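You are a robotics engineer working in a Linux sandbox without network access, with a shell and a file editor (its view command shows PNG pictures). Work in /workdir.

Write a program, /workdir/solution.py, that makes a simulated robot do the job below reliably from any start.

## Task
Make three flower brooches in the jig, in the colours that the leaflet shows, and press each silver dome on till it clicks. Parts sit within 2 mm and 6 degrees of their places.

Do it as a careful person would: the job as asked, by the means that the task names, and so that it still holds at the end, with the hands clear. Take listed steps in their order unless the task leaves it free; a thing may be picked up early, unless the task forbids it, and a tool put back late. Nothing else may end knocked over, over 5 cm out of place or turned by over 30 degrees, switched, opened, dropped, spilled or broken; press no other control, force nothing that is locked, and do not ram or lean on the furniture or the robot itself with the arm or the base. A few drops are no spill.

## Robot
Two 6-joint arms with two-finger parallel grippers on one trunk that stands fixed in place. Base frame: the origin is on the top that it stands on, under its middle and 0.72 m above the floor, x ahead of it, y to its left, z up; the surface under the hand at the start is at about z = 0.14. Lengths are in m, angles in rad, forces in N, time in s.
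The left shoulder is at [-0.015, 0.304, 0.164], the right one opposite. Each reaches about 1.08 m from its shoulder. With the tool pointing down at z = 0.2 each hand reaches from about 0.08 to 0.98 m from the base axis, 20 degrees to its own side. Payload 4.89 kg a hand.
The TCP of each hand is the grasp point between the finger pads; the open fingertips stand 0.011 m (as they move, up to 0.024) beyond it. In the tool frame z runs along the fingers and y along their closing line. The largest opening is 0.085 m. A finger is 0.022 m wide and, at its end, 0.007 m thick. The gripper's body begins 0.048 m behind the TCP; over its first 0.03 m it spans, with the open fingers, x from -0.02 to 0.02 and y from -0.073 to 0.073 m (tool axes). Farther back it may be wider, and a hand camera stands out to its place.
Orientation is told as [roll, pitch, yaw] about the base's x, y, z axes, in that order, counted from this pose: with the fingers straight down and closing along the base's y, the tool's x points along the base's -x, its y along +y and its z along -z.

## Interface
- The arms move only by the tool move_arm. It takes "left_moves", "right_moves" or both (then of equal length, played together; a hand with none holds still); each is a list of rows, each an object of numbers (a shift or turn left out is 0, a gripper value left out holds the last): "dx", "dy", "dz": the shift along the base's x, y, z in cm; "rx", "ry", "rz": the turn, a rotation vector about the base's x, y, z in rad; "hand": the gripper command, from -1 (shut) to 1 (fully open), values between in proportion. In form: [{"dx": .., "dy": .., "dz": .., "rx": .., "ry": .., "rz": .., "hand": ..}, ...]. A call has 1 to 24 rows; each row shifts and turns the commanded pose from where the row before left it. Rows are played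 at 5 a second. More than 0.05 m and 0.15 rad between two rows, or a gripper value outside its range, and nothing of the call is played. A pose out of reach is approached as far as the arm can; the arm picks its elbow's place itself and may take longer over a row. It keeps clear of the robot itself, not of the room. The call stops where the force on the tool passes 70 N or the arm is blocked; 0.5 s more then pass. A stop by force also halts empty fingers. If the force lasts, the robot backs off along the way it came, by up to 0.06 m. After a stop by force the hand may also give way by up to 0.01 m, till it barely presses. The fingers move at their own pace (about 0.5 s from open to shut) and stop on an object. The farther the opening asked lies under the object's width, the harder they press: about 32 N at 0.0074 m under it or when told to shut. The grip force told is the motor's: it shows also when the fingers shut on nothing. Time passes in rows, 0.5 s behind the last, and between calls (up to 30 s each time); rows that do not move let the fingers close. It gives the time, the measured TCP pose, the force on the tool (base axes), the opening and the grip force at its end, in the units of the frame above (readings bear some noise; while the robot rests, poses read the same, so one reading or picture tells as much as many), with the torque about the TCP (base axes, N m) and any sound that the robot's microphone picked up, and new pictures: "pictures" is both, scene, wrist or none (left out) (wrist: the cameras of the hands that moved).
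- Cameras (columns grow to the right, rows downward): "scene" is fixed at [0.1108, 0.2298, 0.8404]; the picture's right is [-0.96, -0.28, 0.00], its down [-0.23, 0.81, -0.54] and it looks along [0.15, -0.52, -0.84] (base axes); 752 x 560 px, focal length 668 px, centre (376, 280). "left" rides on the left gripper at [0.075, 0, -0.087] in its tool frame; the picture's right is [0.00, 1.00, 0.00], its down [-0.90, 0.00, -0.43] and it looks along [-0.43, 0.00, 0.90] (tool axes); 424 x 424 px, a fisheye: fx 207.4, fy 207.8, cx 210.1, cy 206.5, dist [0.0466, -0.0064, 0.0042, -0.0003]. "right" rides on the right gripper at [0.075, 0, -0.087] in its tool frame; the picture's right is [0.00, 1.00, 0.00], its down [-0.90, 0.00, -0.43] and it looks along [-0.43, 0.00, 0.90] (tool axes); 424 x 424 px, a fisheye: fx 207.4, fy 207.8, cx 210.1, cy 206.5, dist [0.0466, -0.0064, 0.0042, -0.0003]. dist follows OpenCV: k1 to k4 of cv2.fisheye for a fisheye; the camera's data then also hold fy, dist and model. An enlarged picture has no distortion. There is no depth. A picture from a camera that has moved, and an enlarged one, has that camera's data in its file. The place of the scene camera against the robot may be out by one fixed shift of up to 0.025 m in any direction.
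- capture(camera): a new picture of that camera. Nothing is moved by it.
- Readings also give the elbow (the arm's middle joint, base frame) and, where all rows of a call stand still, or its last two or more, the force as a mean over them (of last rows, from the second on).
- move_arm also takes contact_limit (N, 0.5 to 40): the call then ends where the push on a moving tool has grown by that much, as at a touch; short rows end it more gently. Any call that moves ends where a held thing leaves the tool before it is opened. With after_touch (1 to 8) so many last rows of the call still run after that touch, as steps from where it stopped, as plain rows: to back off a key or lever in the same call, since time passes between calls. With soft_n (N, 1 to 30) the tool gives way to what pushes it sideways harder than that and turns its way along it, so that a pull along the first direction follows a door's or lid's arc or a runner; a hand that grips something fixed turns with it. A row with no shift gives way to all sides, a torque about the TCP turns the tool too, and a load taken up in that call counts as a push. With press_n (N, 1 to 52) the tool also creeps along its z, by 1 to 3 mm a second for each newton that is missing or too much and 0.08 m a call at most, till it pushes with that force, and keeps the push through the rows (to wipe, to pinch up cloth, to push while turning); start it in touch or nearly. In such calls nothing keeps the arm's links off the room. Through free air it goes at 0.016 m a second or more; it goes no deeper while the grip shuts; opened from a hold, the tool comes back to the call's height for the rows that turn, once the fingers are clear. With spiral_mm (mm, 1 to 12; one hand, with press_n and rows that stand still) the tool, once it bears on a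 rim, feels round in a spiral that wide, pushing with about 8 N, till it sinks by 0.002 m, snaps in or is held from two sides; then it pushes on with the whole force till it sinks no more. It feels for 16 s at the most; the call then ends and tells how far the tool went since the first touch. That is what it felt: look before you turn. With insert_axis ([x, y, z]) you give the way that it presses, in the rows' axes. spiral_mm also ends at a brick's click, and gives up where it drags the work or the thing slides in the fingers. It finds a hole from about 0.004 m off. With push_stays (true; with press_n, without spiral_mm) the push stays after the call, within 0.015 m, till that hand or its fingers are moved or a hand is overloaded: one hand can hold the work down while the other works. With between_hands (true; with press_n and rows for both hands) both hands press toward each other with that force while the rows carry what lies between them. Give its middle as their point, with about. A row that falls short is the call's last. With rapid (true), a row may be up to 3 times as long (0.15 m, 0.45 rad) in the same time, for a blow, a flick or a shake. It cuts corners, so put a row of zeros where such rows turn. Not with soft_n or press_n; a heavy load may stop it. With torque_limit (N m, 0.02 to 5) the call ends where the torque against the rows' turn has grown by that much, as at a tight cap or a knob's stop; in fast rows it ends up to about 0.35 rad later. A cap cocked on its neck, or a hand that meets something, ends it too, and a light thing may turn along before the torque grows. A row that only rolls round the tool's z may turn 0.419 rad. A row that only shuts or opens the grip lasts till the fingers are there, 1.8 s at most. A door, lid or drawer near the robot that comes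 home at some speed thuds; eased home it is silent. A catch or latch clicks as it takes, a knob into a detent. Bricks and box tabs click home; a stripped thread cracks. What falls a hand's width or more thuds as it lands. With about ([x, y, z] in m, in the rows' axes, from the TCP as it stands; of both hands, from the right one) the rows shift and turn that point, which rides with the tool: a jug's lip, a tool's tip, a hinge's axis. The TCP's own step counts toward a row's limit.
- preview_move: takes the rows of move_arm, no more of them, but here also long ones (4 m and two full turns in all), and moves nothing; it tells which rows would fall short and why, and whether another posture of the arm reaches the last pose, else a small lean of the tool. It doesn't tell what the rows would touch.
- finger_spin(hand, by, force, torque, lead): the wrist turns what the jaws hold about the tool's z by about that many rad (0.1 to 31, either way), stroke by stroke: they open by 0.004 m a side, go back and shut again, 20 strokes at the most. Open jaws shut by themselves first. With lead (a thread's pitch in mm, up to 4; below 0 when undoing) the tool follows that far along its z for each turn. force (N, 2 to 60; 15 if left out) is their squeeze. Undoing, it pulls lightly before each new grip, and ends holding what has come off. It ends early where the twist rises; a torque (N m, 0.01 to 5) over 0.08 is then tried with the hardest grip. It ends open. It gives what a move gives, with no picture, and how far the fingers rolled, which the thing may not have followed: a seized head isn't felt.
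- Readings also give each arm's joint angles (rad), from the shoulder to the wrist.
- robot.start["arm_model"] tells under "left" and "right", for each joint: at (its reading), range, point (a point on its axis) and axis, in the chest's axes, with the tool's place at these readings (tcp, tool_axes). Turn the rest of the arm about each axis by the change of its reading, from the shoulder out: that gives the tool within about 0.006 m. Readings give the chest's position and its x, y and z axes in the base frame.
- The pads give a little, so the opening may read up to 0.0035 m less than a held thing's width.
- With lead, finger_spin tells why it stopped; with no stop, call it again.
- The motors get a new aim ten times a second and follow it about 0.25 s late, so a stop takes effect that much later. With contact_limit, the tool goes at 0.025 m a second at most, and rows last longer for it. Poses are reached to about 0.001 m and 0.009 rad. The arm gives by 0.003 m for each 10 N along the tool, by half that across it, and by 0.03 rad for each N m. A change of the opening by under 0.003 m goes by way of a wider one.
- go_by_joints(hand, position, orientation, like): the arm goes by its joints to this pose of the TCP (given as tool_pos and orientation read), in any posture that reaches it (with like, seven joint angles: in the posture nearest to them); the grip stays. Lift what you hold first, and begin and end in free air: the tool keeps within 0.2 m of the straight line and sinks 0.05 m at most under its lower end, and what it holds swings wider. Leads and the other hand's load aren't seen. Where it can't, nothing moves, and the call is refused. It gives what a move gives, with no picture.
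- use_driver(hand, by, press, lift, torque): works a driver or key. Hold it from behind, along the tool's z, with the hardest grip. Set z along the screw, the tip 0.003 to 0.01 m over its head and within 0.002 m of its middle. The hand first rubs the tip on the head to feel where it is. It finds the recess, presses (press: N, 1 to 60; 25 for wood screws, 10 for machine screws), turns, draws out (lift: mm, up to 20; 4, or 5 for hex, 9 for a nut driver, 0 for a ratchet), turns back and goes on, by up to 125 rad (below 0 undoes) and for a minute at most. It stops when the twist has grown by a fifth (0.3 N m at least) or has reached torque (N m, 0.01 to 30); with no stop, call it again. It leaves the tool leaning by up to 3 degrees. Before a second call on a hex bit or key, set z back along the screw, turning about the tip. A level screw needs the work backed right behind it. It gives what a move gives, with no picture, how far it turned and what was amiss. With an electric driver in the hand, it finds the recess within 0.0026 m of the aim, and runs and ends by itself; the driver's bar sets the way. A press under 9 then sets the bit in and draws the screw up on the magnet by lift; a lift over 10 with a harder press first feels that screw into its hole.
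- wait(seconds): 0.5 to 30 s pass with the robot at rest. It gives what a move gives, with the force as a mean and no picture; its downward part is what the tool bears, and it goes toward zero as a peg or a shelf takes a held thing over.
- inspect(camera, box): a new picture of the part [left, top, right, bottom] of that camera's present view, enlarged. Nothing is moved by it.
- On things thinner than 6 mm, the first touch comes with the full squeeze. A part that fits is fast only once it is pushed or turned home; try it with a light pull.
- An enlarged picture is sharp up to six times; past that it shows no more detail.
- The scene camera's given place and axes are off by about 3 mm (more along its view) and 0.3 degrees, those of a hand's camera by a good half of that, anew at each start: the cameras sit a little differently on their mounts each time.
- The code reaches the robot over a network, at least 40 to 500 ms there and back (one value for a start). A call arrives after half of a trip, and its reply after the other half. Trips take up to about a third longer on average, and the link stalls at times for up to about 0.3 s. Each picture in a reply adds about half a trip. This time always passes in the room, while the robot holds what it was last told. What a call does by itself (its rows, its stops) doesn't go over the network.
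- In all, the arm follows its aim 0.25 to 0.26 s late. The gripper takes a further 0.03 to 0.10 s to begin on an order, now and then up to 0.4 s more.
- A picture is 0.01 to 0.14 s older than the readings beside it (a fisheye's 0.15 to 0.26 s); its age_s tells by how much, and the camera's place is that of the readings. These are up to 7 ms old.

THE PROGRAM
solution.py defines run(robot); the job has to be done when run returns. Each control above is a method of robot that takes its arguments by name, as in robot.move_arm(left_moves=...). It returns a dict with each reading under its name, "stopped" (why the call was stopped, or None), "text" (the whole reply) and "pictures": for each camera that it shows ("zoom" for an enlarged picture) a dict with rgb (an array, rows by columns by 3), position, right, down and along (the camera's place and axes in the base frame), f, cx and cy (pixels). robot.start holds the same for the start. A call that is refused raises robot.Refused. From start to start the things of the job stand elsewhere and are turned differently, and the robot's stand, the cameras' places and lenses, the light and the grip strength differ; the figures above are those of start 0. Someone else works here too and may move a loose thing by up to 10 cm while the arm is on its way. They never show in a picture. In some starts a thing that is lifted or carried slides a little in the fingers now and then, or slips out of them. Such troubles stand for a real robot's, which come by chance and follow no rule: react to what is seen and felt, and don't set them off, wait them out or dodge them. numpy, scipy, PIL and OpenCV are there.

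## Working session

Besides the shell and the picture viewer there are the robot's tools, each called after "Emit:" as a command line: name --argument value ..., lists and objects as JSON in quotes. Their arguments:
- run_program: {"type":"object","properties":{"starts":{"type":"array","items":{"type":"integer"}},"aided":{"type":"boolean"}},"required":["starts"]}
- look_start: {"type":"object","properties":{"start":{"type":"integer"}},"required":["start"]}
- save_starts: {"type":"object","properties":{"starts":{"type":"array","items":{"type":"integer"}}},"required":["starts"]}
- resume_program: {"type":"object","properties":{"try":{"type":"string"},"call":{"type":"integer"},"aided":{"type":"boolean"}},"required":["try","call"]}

Start 0 reads:
t: 0.0
left_tool_pos: [0.4747, -0.0084, 0.2539]
left_orientation: [0.0, 0.0, -0.002]
left_ft_force: [-1.4, 0.0, -0.6]
left_ft_torque: [0.01, -0.02, 0.04]
left_grip_width: 0.0852
left_finger_force: 0.0
left_joint angles: [0.574, 0.23, 0.0, 1.55, 1.78, 1.571, 0.574]
left_elbow: [0.1364, 0.362, 0.5772]
right_tool_pos: [0.3131, -0.7862, 0.2763]
right_orientation: [0.0, 0.0, 0.0]
right_ft_force: [-0.3, 0.2, 0.4]
right_ft_torque: [0.01, 0.02, 0.0]
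right_grip_width: 0.0851
right_finger_force: 0.0
right_joint angles: [-1.271, -0.147, 0.0, 1.887, 1.74, 1.571, -1.271]
right_elbow: [0.0463, -0.3583, 0.586]
chest position: [0.0001, 0.0, 0.1641]
chest axes: [[1.0, -0.0004, 0.0], [0.0004, 1.0, 0.0], [0.0, 0.0, 1.0]]
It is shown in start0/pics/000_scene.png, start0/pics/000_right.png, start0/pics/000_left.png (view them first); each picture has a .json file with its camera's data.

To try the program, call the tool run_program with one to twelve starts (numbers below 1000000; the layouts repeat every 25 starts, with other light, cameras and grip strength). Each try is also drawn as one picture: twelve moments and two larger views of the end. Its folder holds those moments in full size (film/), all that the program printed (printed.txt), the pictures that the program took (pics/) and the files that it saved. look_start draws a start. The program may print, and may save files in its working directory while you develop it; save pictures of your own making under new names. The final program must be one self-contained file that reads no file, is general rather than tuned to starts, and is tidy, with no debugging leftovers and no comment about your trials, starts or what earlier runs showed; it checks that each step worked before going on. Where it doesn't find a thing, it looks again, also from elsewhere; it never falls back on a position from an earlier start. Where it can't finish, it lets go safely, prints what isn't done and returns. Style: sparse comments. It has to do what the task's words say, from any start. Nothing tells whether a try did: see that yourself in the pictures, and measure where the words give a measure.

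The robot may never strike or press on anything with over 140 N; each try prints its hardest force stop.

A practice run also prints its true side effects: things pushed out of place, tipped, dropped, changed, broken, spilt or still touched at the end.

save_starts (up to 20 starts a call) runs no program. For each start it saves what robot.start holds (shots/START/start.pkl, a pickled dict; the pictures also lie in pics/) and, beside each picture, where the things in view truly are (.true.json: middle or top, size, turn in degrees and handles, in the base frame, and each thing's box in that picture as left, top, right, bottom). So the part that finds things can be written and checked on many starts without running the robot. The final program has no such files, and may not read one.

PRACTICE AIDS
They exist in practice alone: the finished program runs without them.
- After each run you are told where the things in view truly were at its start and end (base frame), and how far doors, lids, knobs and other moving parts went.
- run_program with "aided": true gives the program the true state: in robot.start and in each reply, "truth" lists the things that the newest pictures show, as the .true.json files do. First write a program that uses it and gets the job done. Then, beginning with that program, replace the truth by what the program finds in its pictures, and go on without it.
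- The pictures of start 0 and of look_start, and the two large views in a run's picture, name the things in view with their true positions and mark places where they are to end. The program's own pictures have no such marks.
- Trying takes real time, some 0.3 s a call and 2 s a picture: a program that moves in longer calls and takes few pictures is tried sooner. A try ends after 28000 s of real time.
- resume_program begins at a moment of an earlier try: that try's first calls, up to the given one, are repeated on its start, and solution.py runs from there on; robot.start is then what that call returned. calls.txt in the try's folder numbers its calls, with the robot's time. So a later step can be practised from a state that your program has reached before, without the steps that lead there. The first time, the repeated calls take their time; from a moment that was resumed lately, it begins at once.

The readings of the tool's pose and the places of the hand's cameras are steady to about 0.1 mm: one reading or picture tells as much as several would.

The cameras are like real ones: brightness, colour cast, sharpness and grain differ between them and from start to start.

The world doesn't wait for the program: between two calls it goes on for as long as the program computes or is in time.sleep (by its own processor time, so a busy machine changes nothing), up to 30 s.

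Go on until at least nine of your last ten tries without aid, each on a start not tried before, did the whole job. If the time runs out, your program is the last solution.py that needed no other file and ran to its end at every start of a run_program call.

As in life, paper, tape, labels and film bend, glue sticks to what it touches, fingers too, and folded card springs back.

```bash
cd /workdir; ls -laR . | head -50; cat start0/pics/*.json; nproc; free -g; python3 -c "import cv2, numpy, scipy; print(cv2.__version__, numpy.__version__, scipy.__version__)"
```

```text
.:
total 16
drwxr-xr-x  4 agent agent 4096 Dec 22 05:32 .
drwxr-xr-x 22 root  root  4096 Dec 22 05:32 ..
drwxr-xr-x  2 agent agent 4096 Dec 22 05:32 pics
drwxr-xr-x  3 agent agent 4096 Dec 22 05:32 start0

./pics:
total 8
drwxr-xr-x 2 agent agent 4096 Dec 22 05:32 .
drwxr-xr-x 4 agent agent 4096 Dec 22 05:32 ..

./start0:
total 12
drwxr-xr-x 3 agent agent 4096 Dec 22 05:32 .
drwxr-xr-x 4 agent agent 4096 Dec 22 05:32 ..
drwxr-xr-x 2 agent agent 4096 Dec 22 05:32 pics

./start0/pics:
total 1064
drwxr-xr-x 2 agent agent   4096 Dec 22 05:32 .
drwxr-xr-x 3 agent agent   4096 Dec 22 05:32 ..
-rw-r--r-- 1 agent agent    273 Jan  1  1970 000_left.json
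-rw-r--r-- 1 agent agent 264845 Jan  1  1970 000_left.png
-rw-r--r-- 1 agent agent    274 Jan  1  1970 000_right.json
-rw-r--r-- 1 agent agent 224045 Jan  1  1970 000_right.png
-rw-r--r-- 1 agent agent    197 Jan  1  1970 000_scene.json
-rw-r--r-- 1 agent agent 574339 Jan  1  1970 000_scene.png
{"position": [0.3995, -0.008, 0.3414], "right": [0.0015, 1.0, 0.0002], "down": [0.9022, -0.0015, 0.4313], "along": [0.4313, -0.0004, -0.9022], "f": 207.4, "cx": 210.1, "cy": 206.5, "fy": 207.8, "dist": [0.0466, -0.0064, 0.0042, -0.0003], "model": "fisheye", "age_s": 0.179}{"position": [0.2369, -0.7862, 0.3636], "right": [0.0009, 1.0, 0.0002], "down": [0.9022, -0.0009, 0.4314], "along": [0.4314, -0.0003, -0.9022], "f": 207.4, "cx": 210.1, "cy": 206.5, "fy": 207.8, "dist": [0.0466, -0.0064, 0.0042, -0.0003], "model": "fisheye", "age_s": 0.213}{"position": [0.1108, 0.2298, 0.8404], "right": [-0.9605, -0.2782, 0.0], "down": [-0.2337, 0.8068, -0.5426], "along": [0.1509, -0.5212, -0.84], "f": 667.6, "cx": 376.0, "cy": 280.0, "age_s": 0.061}2
               total        used        free      shared  buff/cache   available
Mem:               3           0           3           0           0           3
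Swap:              0           0           0
4.12.0 2.3.5 1.16.1
```

View /workdir/start0/pics/000_scene.png

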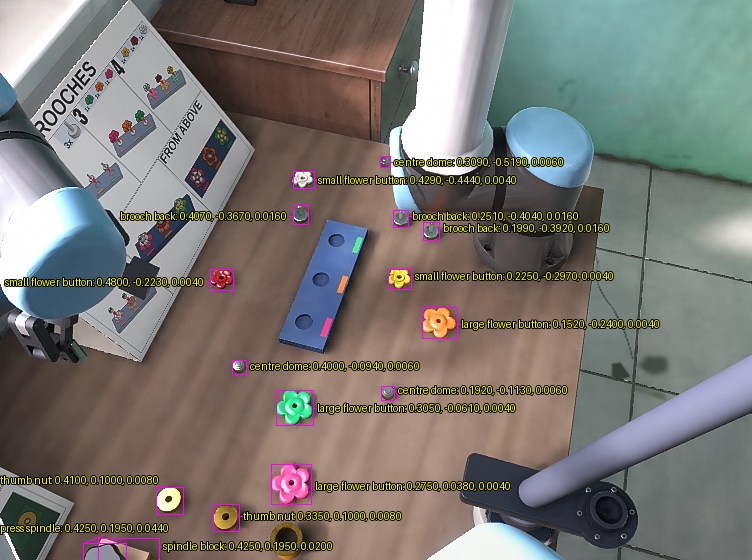

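View /workdir/start0/pics/000_left.png

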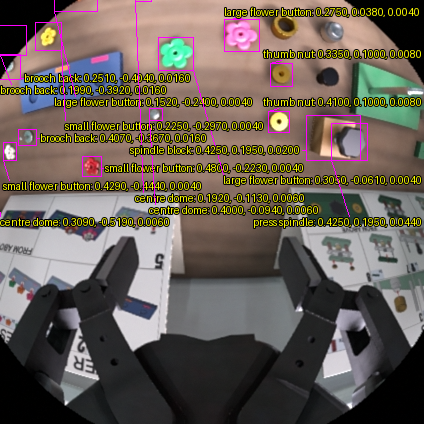

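View /workdir/start0/pics/000_right.png

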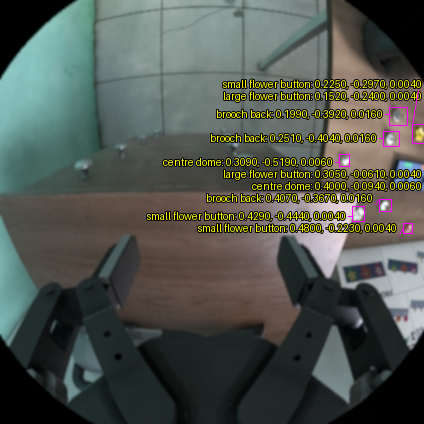

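Emit:
save_starts --starts '[0,1,2,3,4,5,6,7,8,9,10,11]'

```text
shots/0: start.pkl, pics/000_scene.true.json, pics/000_right.true.json, pics/000_left.true.json
shots/1: start.pkl, pics/000_scene.true.json, pics/000_right.true.json, pics/000_left.true.json
shots/2: start.pkl, pics/000_scene.true.json, pics/000_right.true.json, pics/000_left.true.json
shots/3: start.pkl, pics/000_scene.true.json, pics/000_right.true.json, pics/000_left.true.json
shots/4: start.pkl, pics/000_scene.true.json, pics/000_right.true.json, pics/000_left.true.json
shots/5: start.pkl, pics/000_scene.true.json, pics/000_right.true.json, pics/000_left.true.json
shots/6: start.pkl, pics/000_scene.true.json, pics/000_right.true.json, pics/000_left.true.json
shots/7: start.pkl, pics/000_scene.true.json, pics/000_right.true.json, pics/000_left.true.json
shots/8: start.pkl, pics/000_scene.true.json, pics/000_right.true.json, pics/000_left.true.json
shots/9: start.pkl, pics/000_scene.true.json, pics/000_right.true.json, pics/000_left.true.json
shots/10: start.pkl, pics/000_scene.true.json, pics/000_right.true.json, pics/000_left.true.json
shots/11: start.pkl, pics/000_scene.true.json, pics/000_right.true.json, pics/000_left.true.json
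```

Emit:
save_starts --starts '[12,13,14,15,16,17,18,19,20,21,22,23,24]'

```text
shots/12: start.pkl, pics/000_scene.true.json, pics/000_right.true.json, pics/000_left.true.json
shots/13: start.pkl, pics/000_scene.true.json, pics/000_right.true.json, pics/000_left.true.json
shots/14: start.pkl, pics/000_scene.true.json, pics/000_right.true.json, pics/000_left.true.json
shots/15: start.pkl, pics/000_scene.true.json, pics/000_right.true.json, pics/000_left.true.json
shots/16: start.pkl, pics/000_scene.true.json, pics/000_right.true.json, pics/000_left.true.json
shots/17: start.pkl, pics/000_scene.true.json, pics/000_right.true.json, pics/000_left.true.json
shots/18: start.pkl, pics/000_scene.true.json, pics/000_right.true.json, pics/000_left.true.json
shots/19: start.pkl, pics/000_scene.true.json, pics/000_right.true.json, pics/000_left.true.json
shots/20: start.pkl, pics/000_scene.true.json, pics/000_right.true.json, pics/000_left.true.json
shots/21: start.pkl, pics/000_scene.true.json, pics/000_right.true.json, pics/000_left.true.json
shots/22: start.pkl, pics/000_scene.true.json, pics/000_right.true.json, pics/000_left.true.json
shots/23: start.pkl, pics/000_scene.true.json, pics/000_right.true.json, pics/000_left.true.json
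shots/24: start.pkl, pics/000_scene.true.json, pics/000_right.true.json, pics/000_left.true.json
```

```bash
cd /workdir; ls -R shots/0; cat shots/0/pics/000_scene.true.json; python3 -c "
import pickle
d=pickle.load(open('shots/0/start.pkl','rb'))
for k,v in d.items():
    if k=='pictures':
        for c,p in v.items(): print(c,{a:(b.shape if a=='rgb' else b) for a,b in p.items()})
    else: print(k,':',v)
"
```

```text
shots/0:
pics
start.pkl

shots/0/pics:
000_left.json
000_left.png
000_left.true.json
000_right.json
000_right.png
000_right.true.json
000_scene.json
000_scene.png
000_scene.true.json
{"time_s": 0.0, "things": [{"name": "brooch back", "centre": [0.251, -0.404, 0.016], "size": [0.024, 0.024, 0.031], "yaw": -13.0, "tilt": 0, "foot_top_z": [0.0, 0.031], "box": [393, 210, 408, 227]}, {"name": "large flower button", "centre": [0.275, 0.038, 0.004], "size": [0.048, 0.05, 0.008], "yaw": 17.0, "tilt": 0, "foot_top_z": [0.0, 0.008], "box": [271, 464, 311, 504]}, {"name": "small flower button", "centre": [0.429, -0.444, 0.004], "size": [0.033, 0.035, 0.008], "yaw": 180.0, "tilt": 0, "foot_top_z": [0.0, 0.008], "box": [293, 171, 314, 188]}, {"name": "brooch back", "centre": [0.199, -0.392, 0.016], "size": [0.024, 0.024, 0.031], "yaw": -103.0, "tilt": 0, "foot_top_z": [0.0, 0.031], "box": [423, 222, 439, 240]}, {"name": "large flower button", "centre": [0.152, -0.24, 0.004], "size": [0.048, 0.05, 0.008], "yaw": -30.0, "tilt": 0, "foot_top_z": [0.0, 0.008], "box": [422, 307, 457, 338]}, {"name": "small flower button", "centre": [0.48, -0.223, 0.004], "size": [0.033, 0.035, 0.008], "yaw": -108.0, "tilt": 0, "foot_top_z": [0.0, 0.008], "box": [210, 269, 233, 290]}, {"name": "brooch back", "centre": [0.407, -0.367, 0.016], "size": [0.024, 0.024, 0.031], "yaw": 84.0, "tilt":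 0, "foot_top_z": [0.0, 0.031], "box": [293, 205, 308, 224]}, {"name": "large flower button", "centre": [0.305, -0.061, 0.004], "size": [0.048, 0.05, 0.008], "yaw": -118.0, "tilt": 0, "foot_top_z": [0.0, 0.008], "box": [276, 390, 313, 425]}, {"name": "small flower button", "centre": [0.225, -0.297, 0.004], "size": [0.033, 0.035, 0.008], "yaw": 33.0, "tilt": 0, "foot_top_z": [0.0, 0.008], "box": [388, 269, 411, 289]}, {"name": "centre dome", "centre": [0.192, -0.113, 0.006], "size": [0.018, 0.018, 0.013], "yaw": 20.0, "tilt": 0, "foot_top_z": [0.0, 0.013], "box": [381, 386, 394, 400]}, {"name": "centre dome", "centre": [0.4, -0.094, 0.006], "size": [0.018, 0.018, 0.013], "yaw": -44.0, "tilt": 0, "foot_top_z": [0.0, 0.013], "box": [232, 360, 246, 374]}, {"name": "centre dome", "centre": [0.309, -0.519, 0.006], "size": [0.018, 0.018, 0.013], "yaw": -148.0, "tilt": 0, "foot_top_z": [0.0, 0.013], "box": [380, 156, 390, 167]}, {"name": "thumb nut", "centre": [0.41, 0.1, 0.008], "size": [0.03, 0.03, 0.015], "yaw": 180.0, "tilt": 0, "foot_top_z": [0.0, 0.015], "box": [156, 487, 183, 514]}, {"name": "press spindle", "centre": [0.425, 0.195, 0.044], "size": [0.047, 0.047, 0.076], "yaw": 180.0, "tilt": 0, "foot_top_z": [0.006, 0.082], "box": [83, 543, 126, 560]}, {"name": "thumb nut", "centre": [0.335, 0.1, 0.008], "size": [0.03, 0.03, 0.015], "yaw": 180.0, "tilt": 0, "foot_top_z": [0.0, 0.015], "box": [213, 504, 239, 531]}, {"name": "spindle block", "centre": [0.425, 0.195, 0.02], "size": [0.06, 0.06, 0.04], "yaw": -90.0, "tilt": 0, "foot_top_z": [0.0, 0.04], "box": [98, 538, 159, 560]}]}stopped : None
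text : t: 0.0
left_tool_pos: [0.4747, -0.0084, 0.2539]
left_orientation: [0.0, 0.0, -0.002]
left_ft_force: [-1.4, 0.0, -0.6]
left_ft_torque: [0.01, -0.02, 0.04]
left_grip_width: 0.0852
left_finger_force: 0.0
left_joint angles: [0.574, 0.23, 0.0, 1.55, 1.78, 1.571, 0.574]
left_elbow: [0.1364, 0.362, 0.5772]
right_tool_pos: [0.3131, -0.7862, 0.2763]
right_orientation: [0.0, 0.0, 0.0]
right_ft_force: [-0.3, 0.2, 0.4]
right_ft_torque: [0.01, 0.02, 0.0]
right_grip_width: 0.0851
right_finger_force: 0.0
right_joint angles: [-1.271, -0.147, 0.0, 1.887, 1.74, 1.571, -1.271]
right_elbow: [0.0463, -0.3583, 0.586]
chest position: [0.0001, 0.0, 0.1641]
chest axes: [[1.0, -0.0004, 0.0], [0.0004, 1.0, 0.0], [0.0, 0.0, 1.0]]
t : 0.0
left_tool_pos : [0.4747, -0.0084, 0.2539]
left_orientation : [0.0, 0.0, -0.002]
left_ft_force : [-1.4, 0.0, -0.6]
left_ft_torque : [0.01, -0.02, 0.04]
left_grip_width : 0.0852
left_finger_force : 0.0
left_joint angles : [0.574, 0.23, 0.0, 1.55, 1.78, 1.571, 0.574]
left_elbow : [0.1364, 0.362, 0.5772]
right_tool_pos : [0.3131, -0.7862, 0.2763]
right_orientation : [0.0, 0.0, 0.0]
right_ft_force : [-0.3, 0.2, 0.4]
right_ft_torque : [0.01, 0.02, 0.0]
right_grip_width : 0.0851
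right_finger_force : 0.0
right_joint angles : [-1.271, -0.147, 0.0, 1.887, 1.74, 1.571, -1.271]
right_elbow : [0.0463, -0.3583, 0.586]
chest position : [0.0001, 0.0, 0.1641]
chest axes : [[1.0, -0.0004, 0.0], [0.0004, 1.0, 0.0], [0.0, 0.0, 1.0]]
scene {'position': array([0.1108, 0.2298, 0.8404]), 'right': array([-0.9605, -0.2782,  0.    ]), 'down': array([-0.2337,  0.8068, -0.5426]), 'along': array([ 0.1509, -0.5212, -0.84  ]), 'f': 667.6, 'cx': 376.0, 'cy': 280.0, 'age_s': 0.061, 'rgb': (560, 752, 3)}
right {'position': array([ 0.2369, -0.7862,  0.3636]), 'right': array([9.e-04, 1.e+00, 2.e-04]), 'down': array([ 9.022e-01, -9.000e-04,  4.314e-01]), 'along': array([ 4.314e-01, -3.000e-04, -9.022e-01]), 'f': 207.4, 'cx': 210.1, 'cy': 206.5, 'fy': 207.8, 'dist': array([ 0.0466, -0.0064,  0.0042, -0.0003]), 'model': 'fisheye', 'age_s': 0.213, 'rgb': (424, 424, 3)}
left {'position': array([ 0.3995, -0.008 ,  0.3414]), 'right': array([1.5e-03, 1.0e+00, 2.0e-04]), 'down': array([ 0.9022, -0.0015,  0.4313]), 'along': array([ 4.313e-01, -4.000e-04, -9.022e-01]), 'f': 207.4, 'cx': 210.1, 'cy': 206.5, 'fy': 207.8, 'dist': array([ 0.0466, -0.0064,  0.0042, -0.0003]), 'model': 'fisheye', 'age_s': 0.179, 'rgb': (424, 424, 3)}
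arm_model : {'left': {'at': [0.57439, 0.23091, 0.0, 1.55003, 1.78111, 1.57062, 0.57386], 'range': [[-2.96706, 2.96706], [-1.65806, 1.95477], [0.0, 0.0], [0.03491, 2.86234], [-1.15192, 4.76475], [-2.96706, 2.96706], [-3.05433, 3.05433]], 'point': [[0.06, 0.42, 0.0], [-0.015, 0.3041, 0.0], [-0.015, 0.3041, 0.0], [0.1378, 0.3613, 0.4138], [0.4597, 0.153, 0.332], [0.3907, 0.0464, 0.332], [0.4746, -0.008, 0.232]], 'axis': [[0.0, 0.0, -1.0], [0.5434, 0.8395, 0.0], [0.0, 0.0, 0.0], [0.5434, 0.8395, 0.0], [-0.5434, -0.8395, 0.0], [0.8395, -0.5434, 0.0001], [-0.0001, 0.0002, 1.0]], 'slides': [False, False, False, False, False, False, False], 'tcp': [0.4746, -0.008, 0.09], 'tool_axes': [[-1.0, 0.0005, -0.0001], [0.0005, 1.0, -0.0002], [0.0001, -0.0002, -1.0]]}, 'right': {'at': [-1.27112, -0.14661, 0.0, 1.88653, 1.74009, 1.5708, -1.27112], 'range': [[-2.96706, 2.96706], [-1.65806, 1.95477], [0.0, 0.0], [0.03491, 2.86234], [-1.15192, 4.76475], [-2.96706, 2.96706], [-3.05433, 3.05433]], 'point': [[0.06, -0.42, 0.0], [0.1918, -0.3793, 0.0], [0.1918, -0.3793, 0.0], [0.0484, -0.3586, 0.4205], [0.1624, -0.7278, 0.3545], [0.2838, -0.6903, 0.3545], [0.3133, -0.7859, 0.2545]], 'axis': [[0.0, 0.0, 1.0], [0.9554, 0.2952, 0.0], [0.0, 0.0, 0.0], [0.9554, 0.2952, 0.0], [-0.9554, -0.2952, 0.0], [-0.2952, 0.9554, -0.0002], [0.0001, -0.0002, -1.0]], 'slides': [False, False, False, False, False, False, False], 'tcp': [0.3133, -0.7859, 0.1125], 'tool_axes': [[-1.0, 0.0, -0.0001], [0.0, 1.0, -0.0002], [0.0001, -0.0002, -1.0]]}}
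```

```bash
cd /workdir; mkdir -p v; python3 -c "
import cv2, numpy as np
for k in range(4):
    ims=[cv2.imread(f'shots/{i}/pics/000_scene.png') for i in range(k*6,k*6+6)]
    for j,im in enumerate(ims): cv2.putText(im,str(k*6+j),(10,40),0,1.2,(0,0,255),3)
    cv2.imwrite(f'v/m{k}.png',np.vstack([np.hstack(ims[:3]),np.hstack(ims[3:])]))
"
```

```text
(no output)
```

View /workdir/v/m0.png

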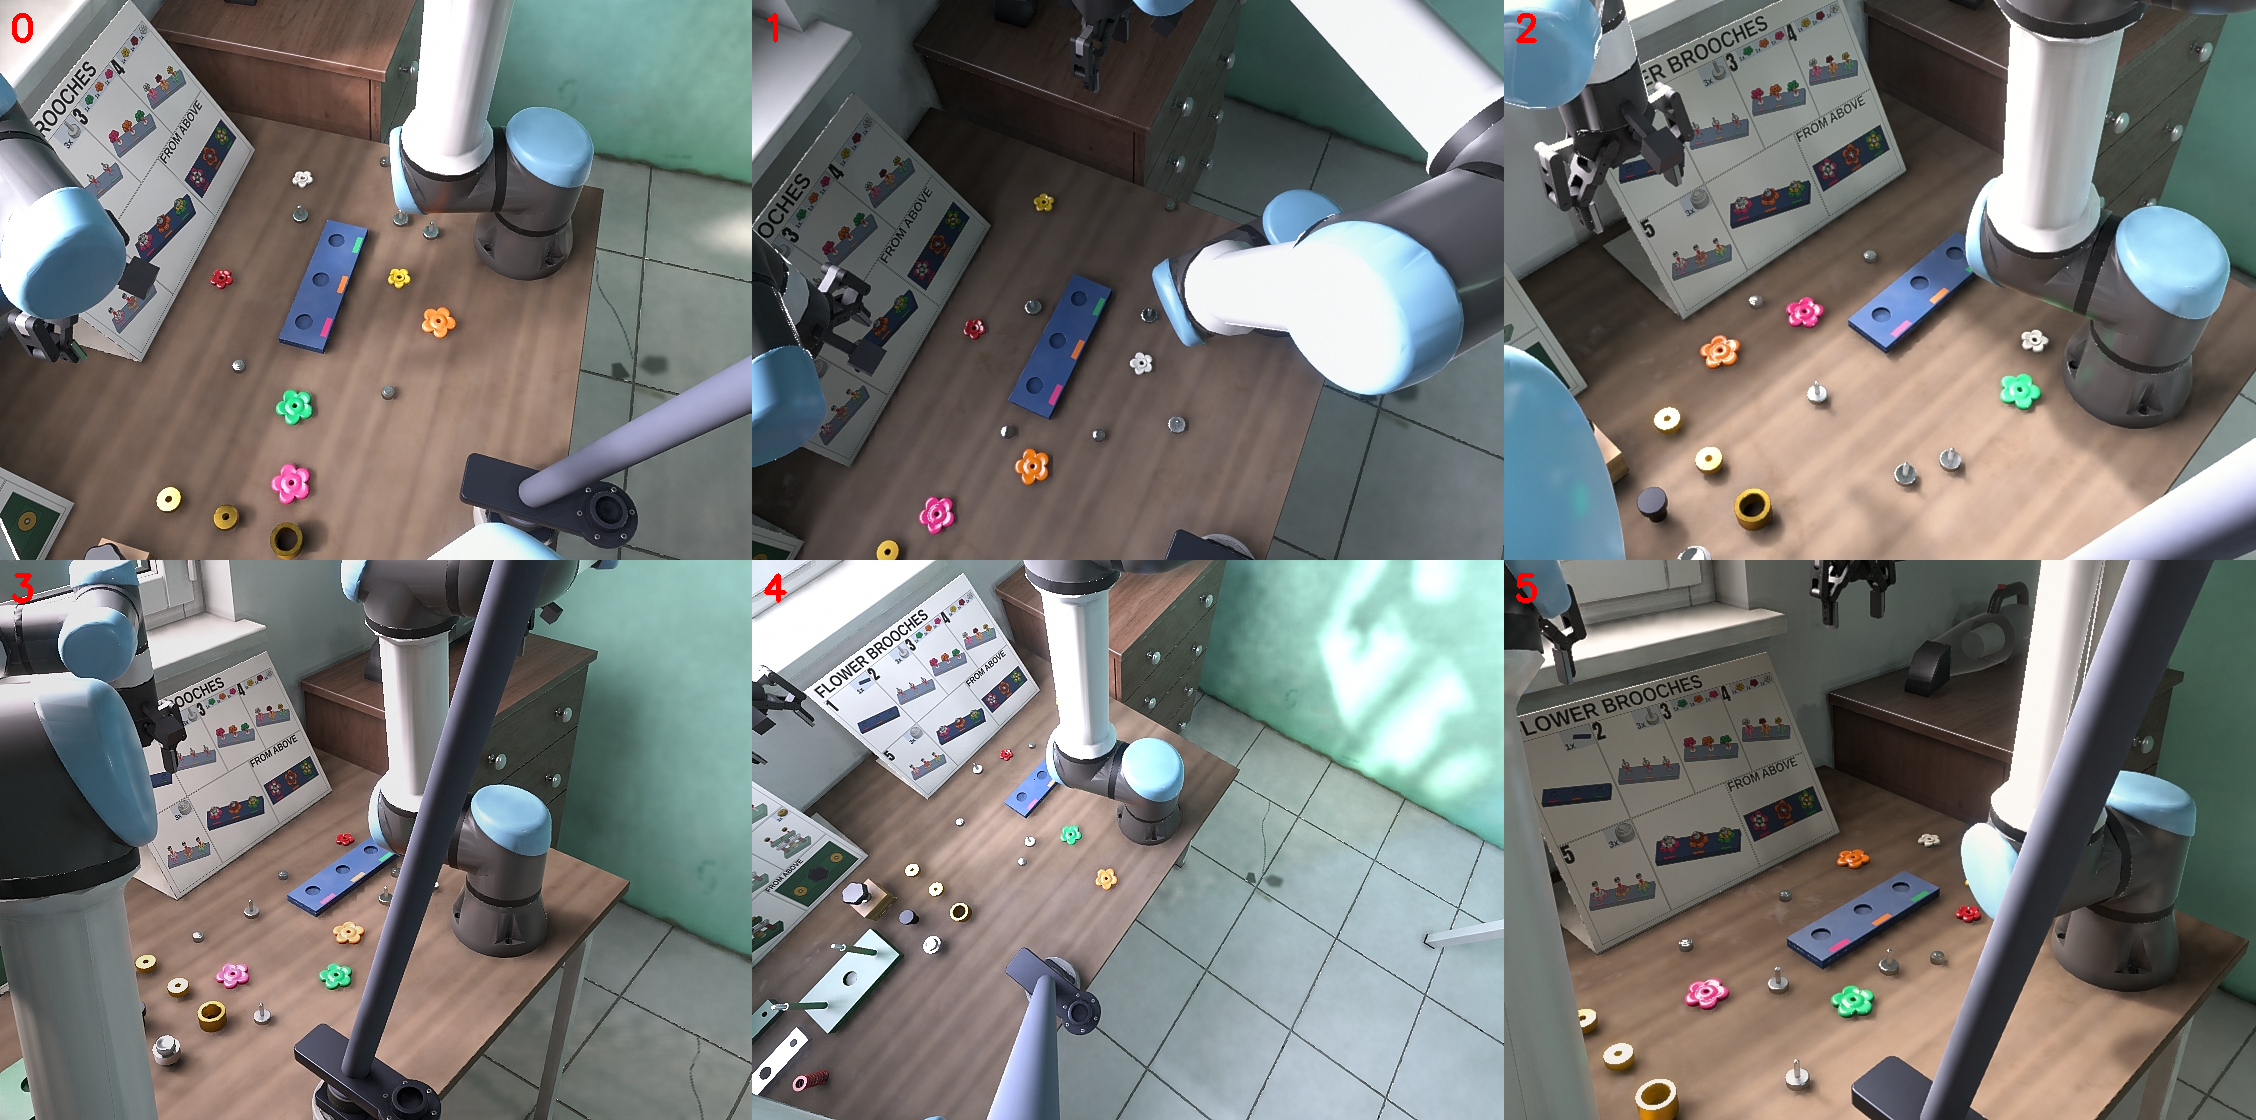

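View /workdir/v/m1.png

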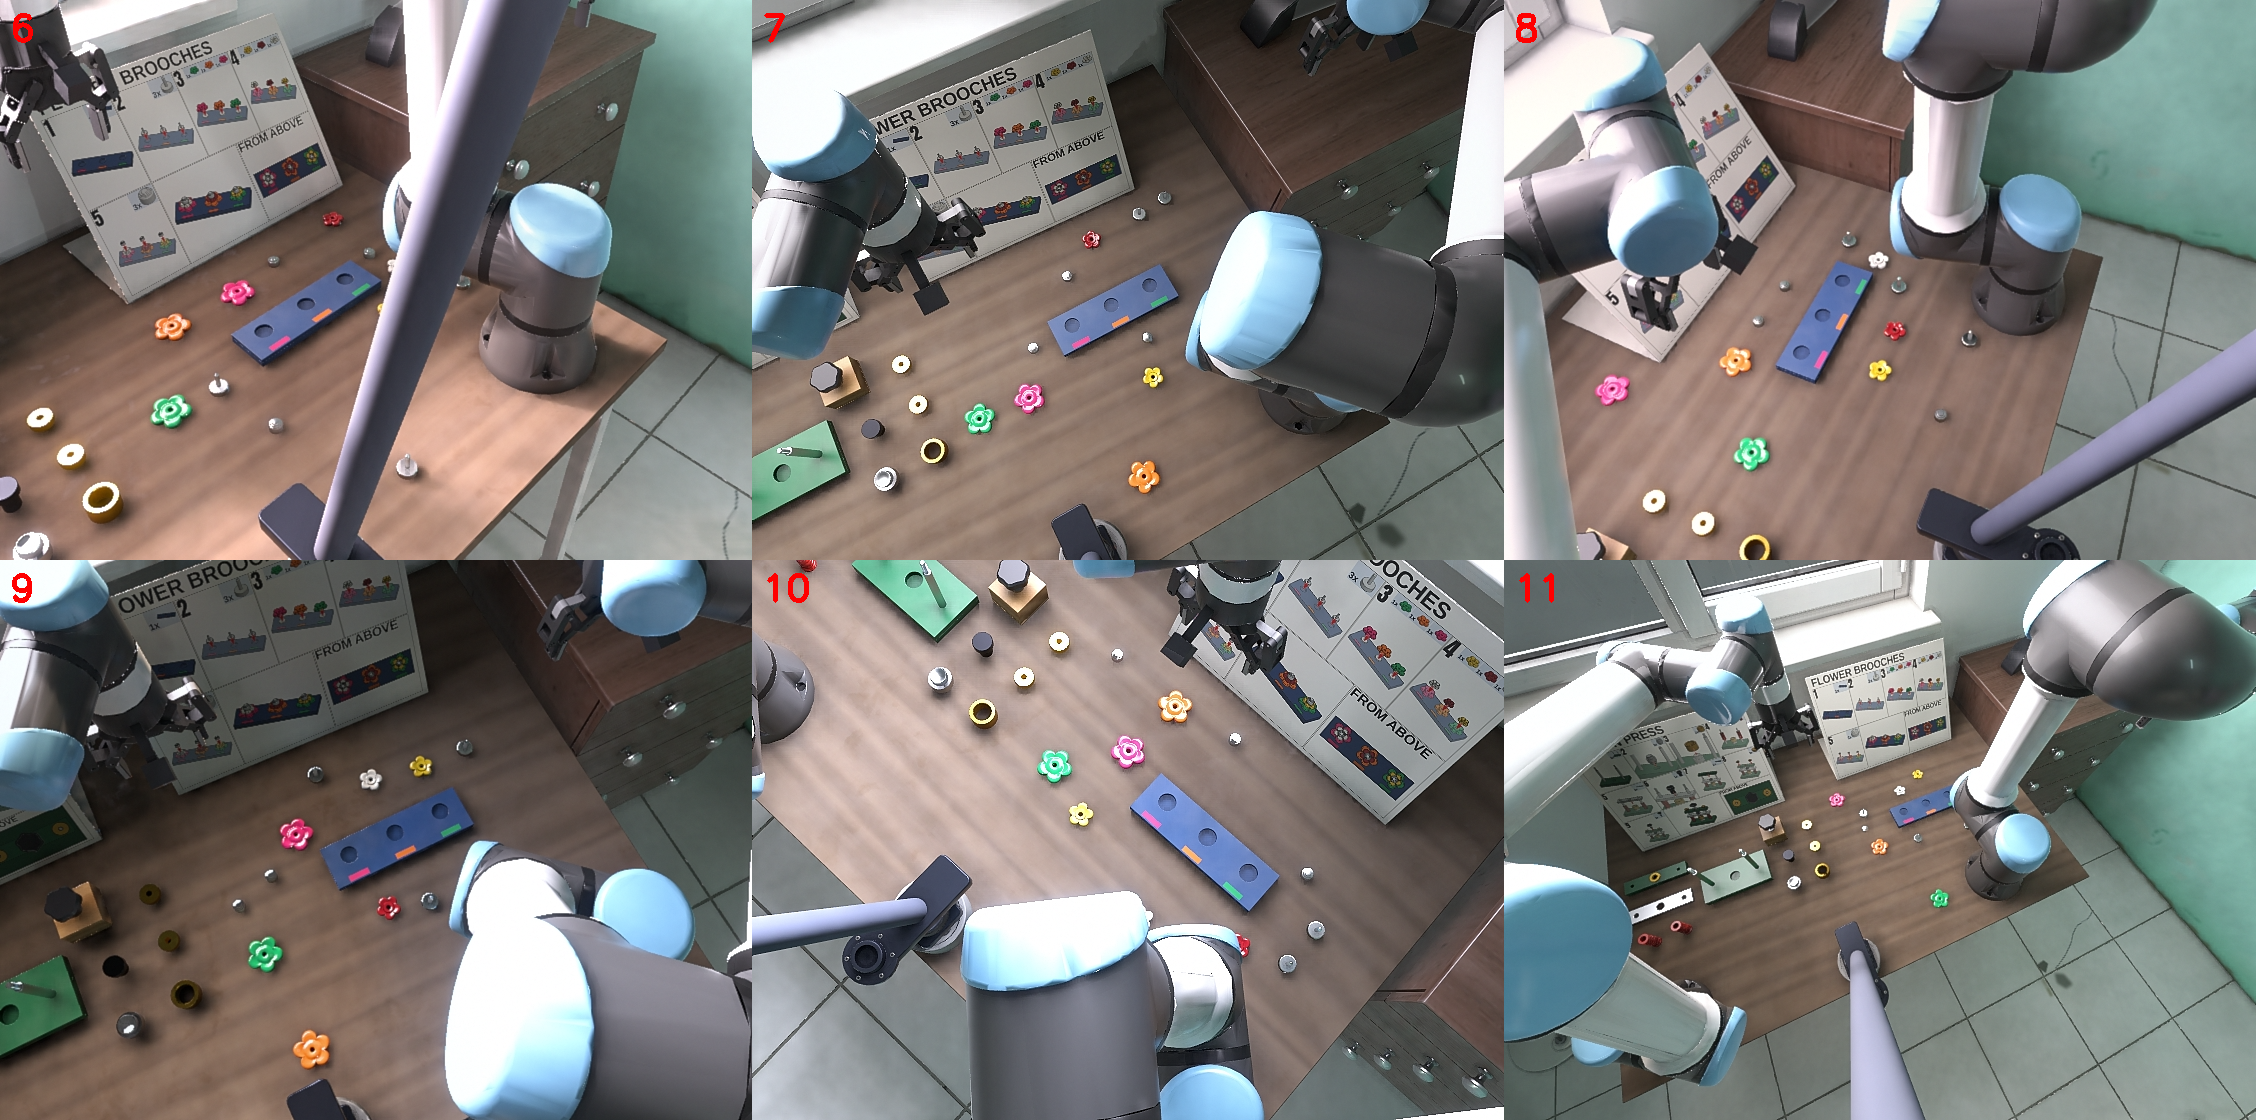

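View /workdir/v/m2.png

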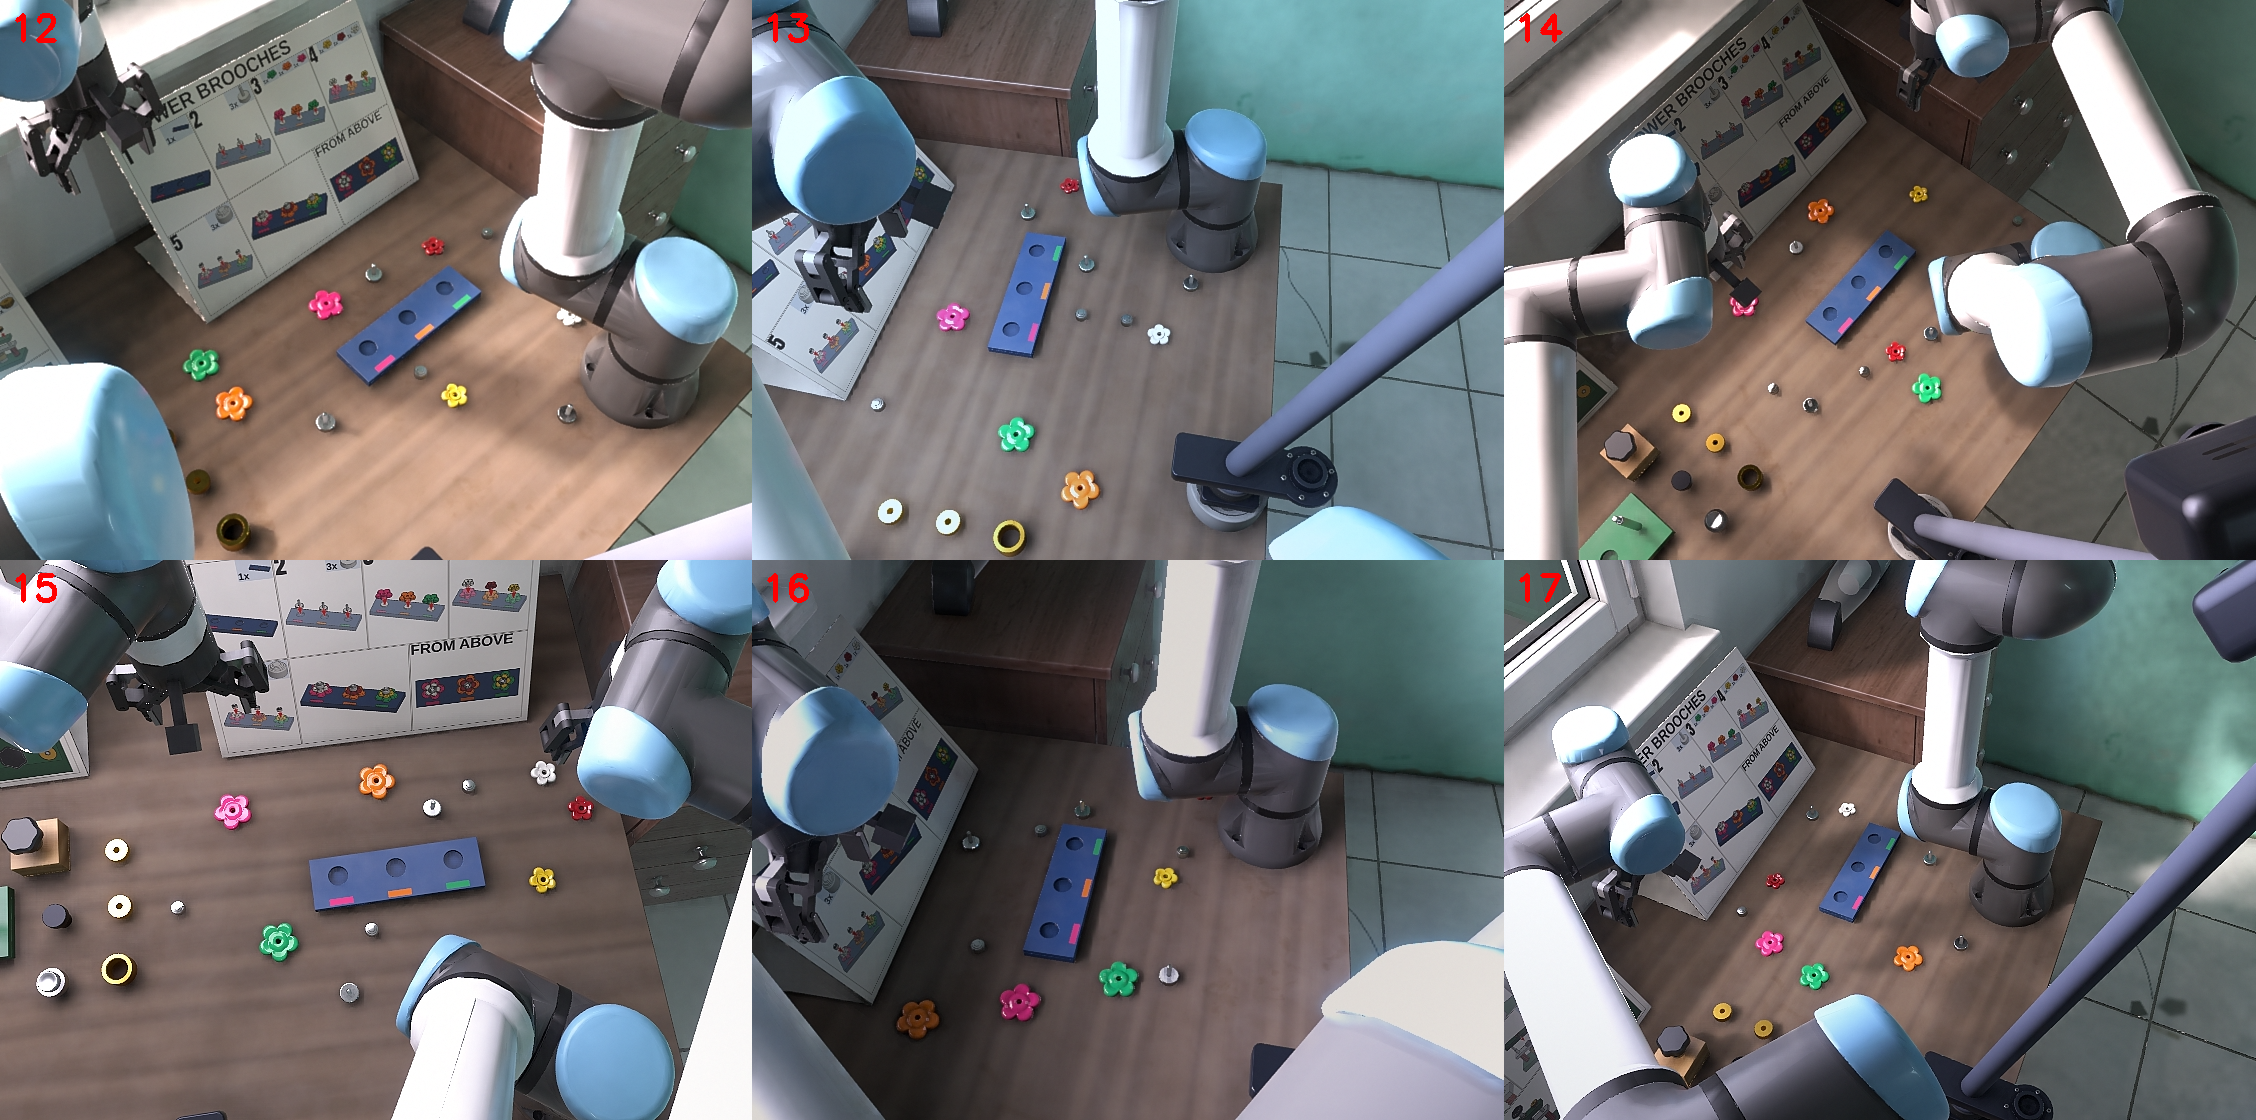

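View /workdir/v/m3.png

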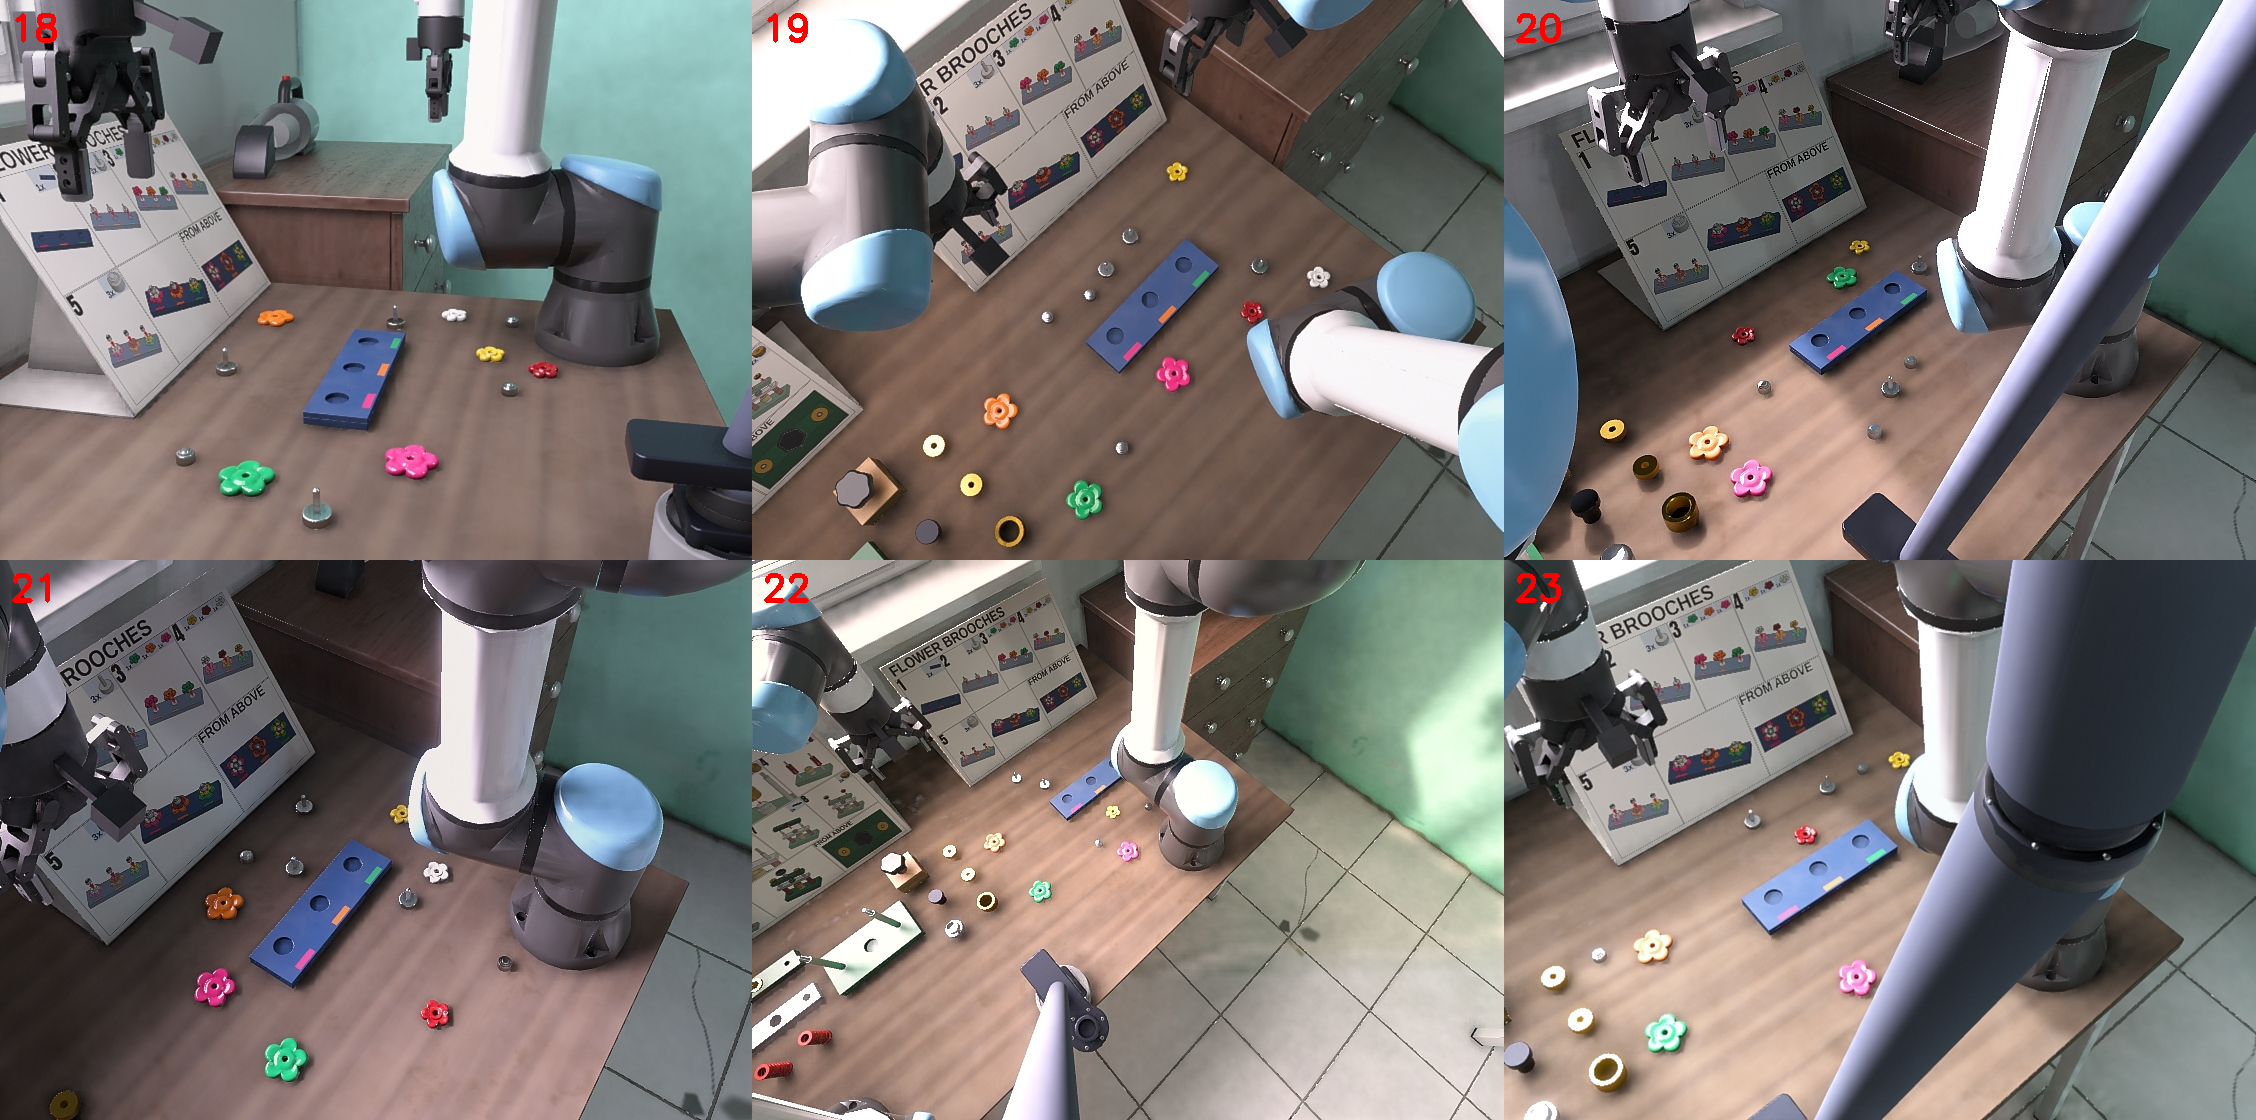

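```bash
cd /workdir; cat > lay.py <<'E'
import json,pickle,numpy as np
import collections
allp=collections.defaultdict(list)
for s in range(25):
    th={}
    for c in ['scene','left','right']:
        for t in json.load(open(f'shots/{s}/pics/000_{c}.true.json'))['things']:
            th[(t['name'],tuple(t['centre']))]=t
    d=pickle.load(open(f'shots/{s}/start.pkl','rb'))
    cnt=collections.Counter(k[0] for k in th)
    print(s,d['left_tool_pos'],d['left_orientation'],d['right_tool_pos'],d['right_orientation'],d['chest position'],np.round(d['pictures']['scene']['position'],2),round(d['pictures']['scene']['f']),d['pictures']['left']['f'],d['pictures']['left'].get('model'),d['pictures']['left']['rgb'].shape,[cnt[n] for n in ['brooch back','large flower button','small flower button','centre dome']])
    for k,t in th.items(): allp[k[0]].append(t['centre']+[t['yaw'],t['tilt']]+t['size'])
for k,v in allp.items():
    v=np.array(v);print(k,len(v),v.min(0),v.max(0))
E
python3 lay.py
```

```text
0 [0.4747, -0.0084, 0.2539] [0.0, 0.0, -0.002] [0.3131, -0.7862, 0.2763] [0.0, 0.0, 0.0] [0.0001, 0.0, 0.1641] [0.11 0.23 0.84] 668 207.4 fisheye (424, 424, 3) [3, 3, 3, 3]
1 [0.4743, -0.0225, 0.2952] [0.0, 0.0, -0.002] [0.3859, -0.5114, 0.2841] [-0.002, 0.0, 0.0] [-0.0001, -0.0, 0.164] [0.1  0.06 0.97] 663 207.4 fisheye (424, 424, 3) [3, 3, 3, 3]
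2 [0.47, -0.0679, 0.2731] [0.0, 0.0, 0.0] [0.2895, -0.7663, 0.3274] [0.0, 0.0, 0.0] [0.0, 0.0, 0.164] [-0.09  0.17  0.78] 769 207.4 fisheye (424, 424, 3) [3, 3, 3, 3]
3 [0.466, -0.0897, 0.2694] [0.0, 0.0, 0.0] [0.2989, -0.7725, 0.2816] [0.002, 0.002, 0.0] [0.0001, -0.0, 0.164] [-0.39  0.44  0.82] 769 207.4 fisheye (424, 424, 3) [3, 3, 3, 3]
4 [0.5583, -0.0578, 0.3065] [0.0, 0.0, 0.0] [0.3492, -0.9039, 0.3092] [0.0, 0.0, 0.0] [-0.0, 0.0, 0.1641] [-0.12 -0.05  0.82] 376 207.4 fisheye (424, 424, 3) [3, 3, 3, 3]Traceback (most recent call last):
  File "/workdir/lay.py", line 12, in <module>
    for k,t in th.items(): allp[k[0]].append(t['centre']+[t['yaw'],t['tilt']]+t['size'])
                                                          ~^^^^^^^
KeyError: 'yaw'
```

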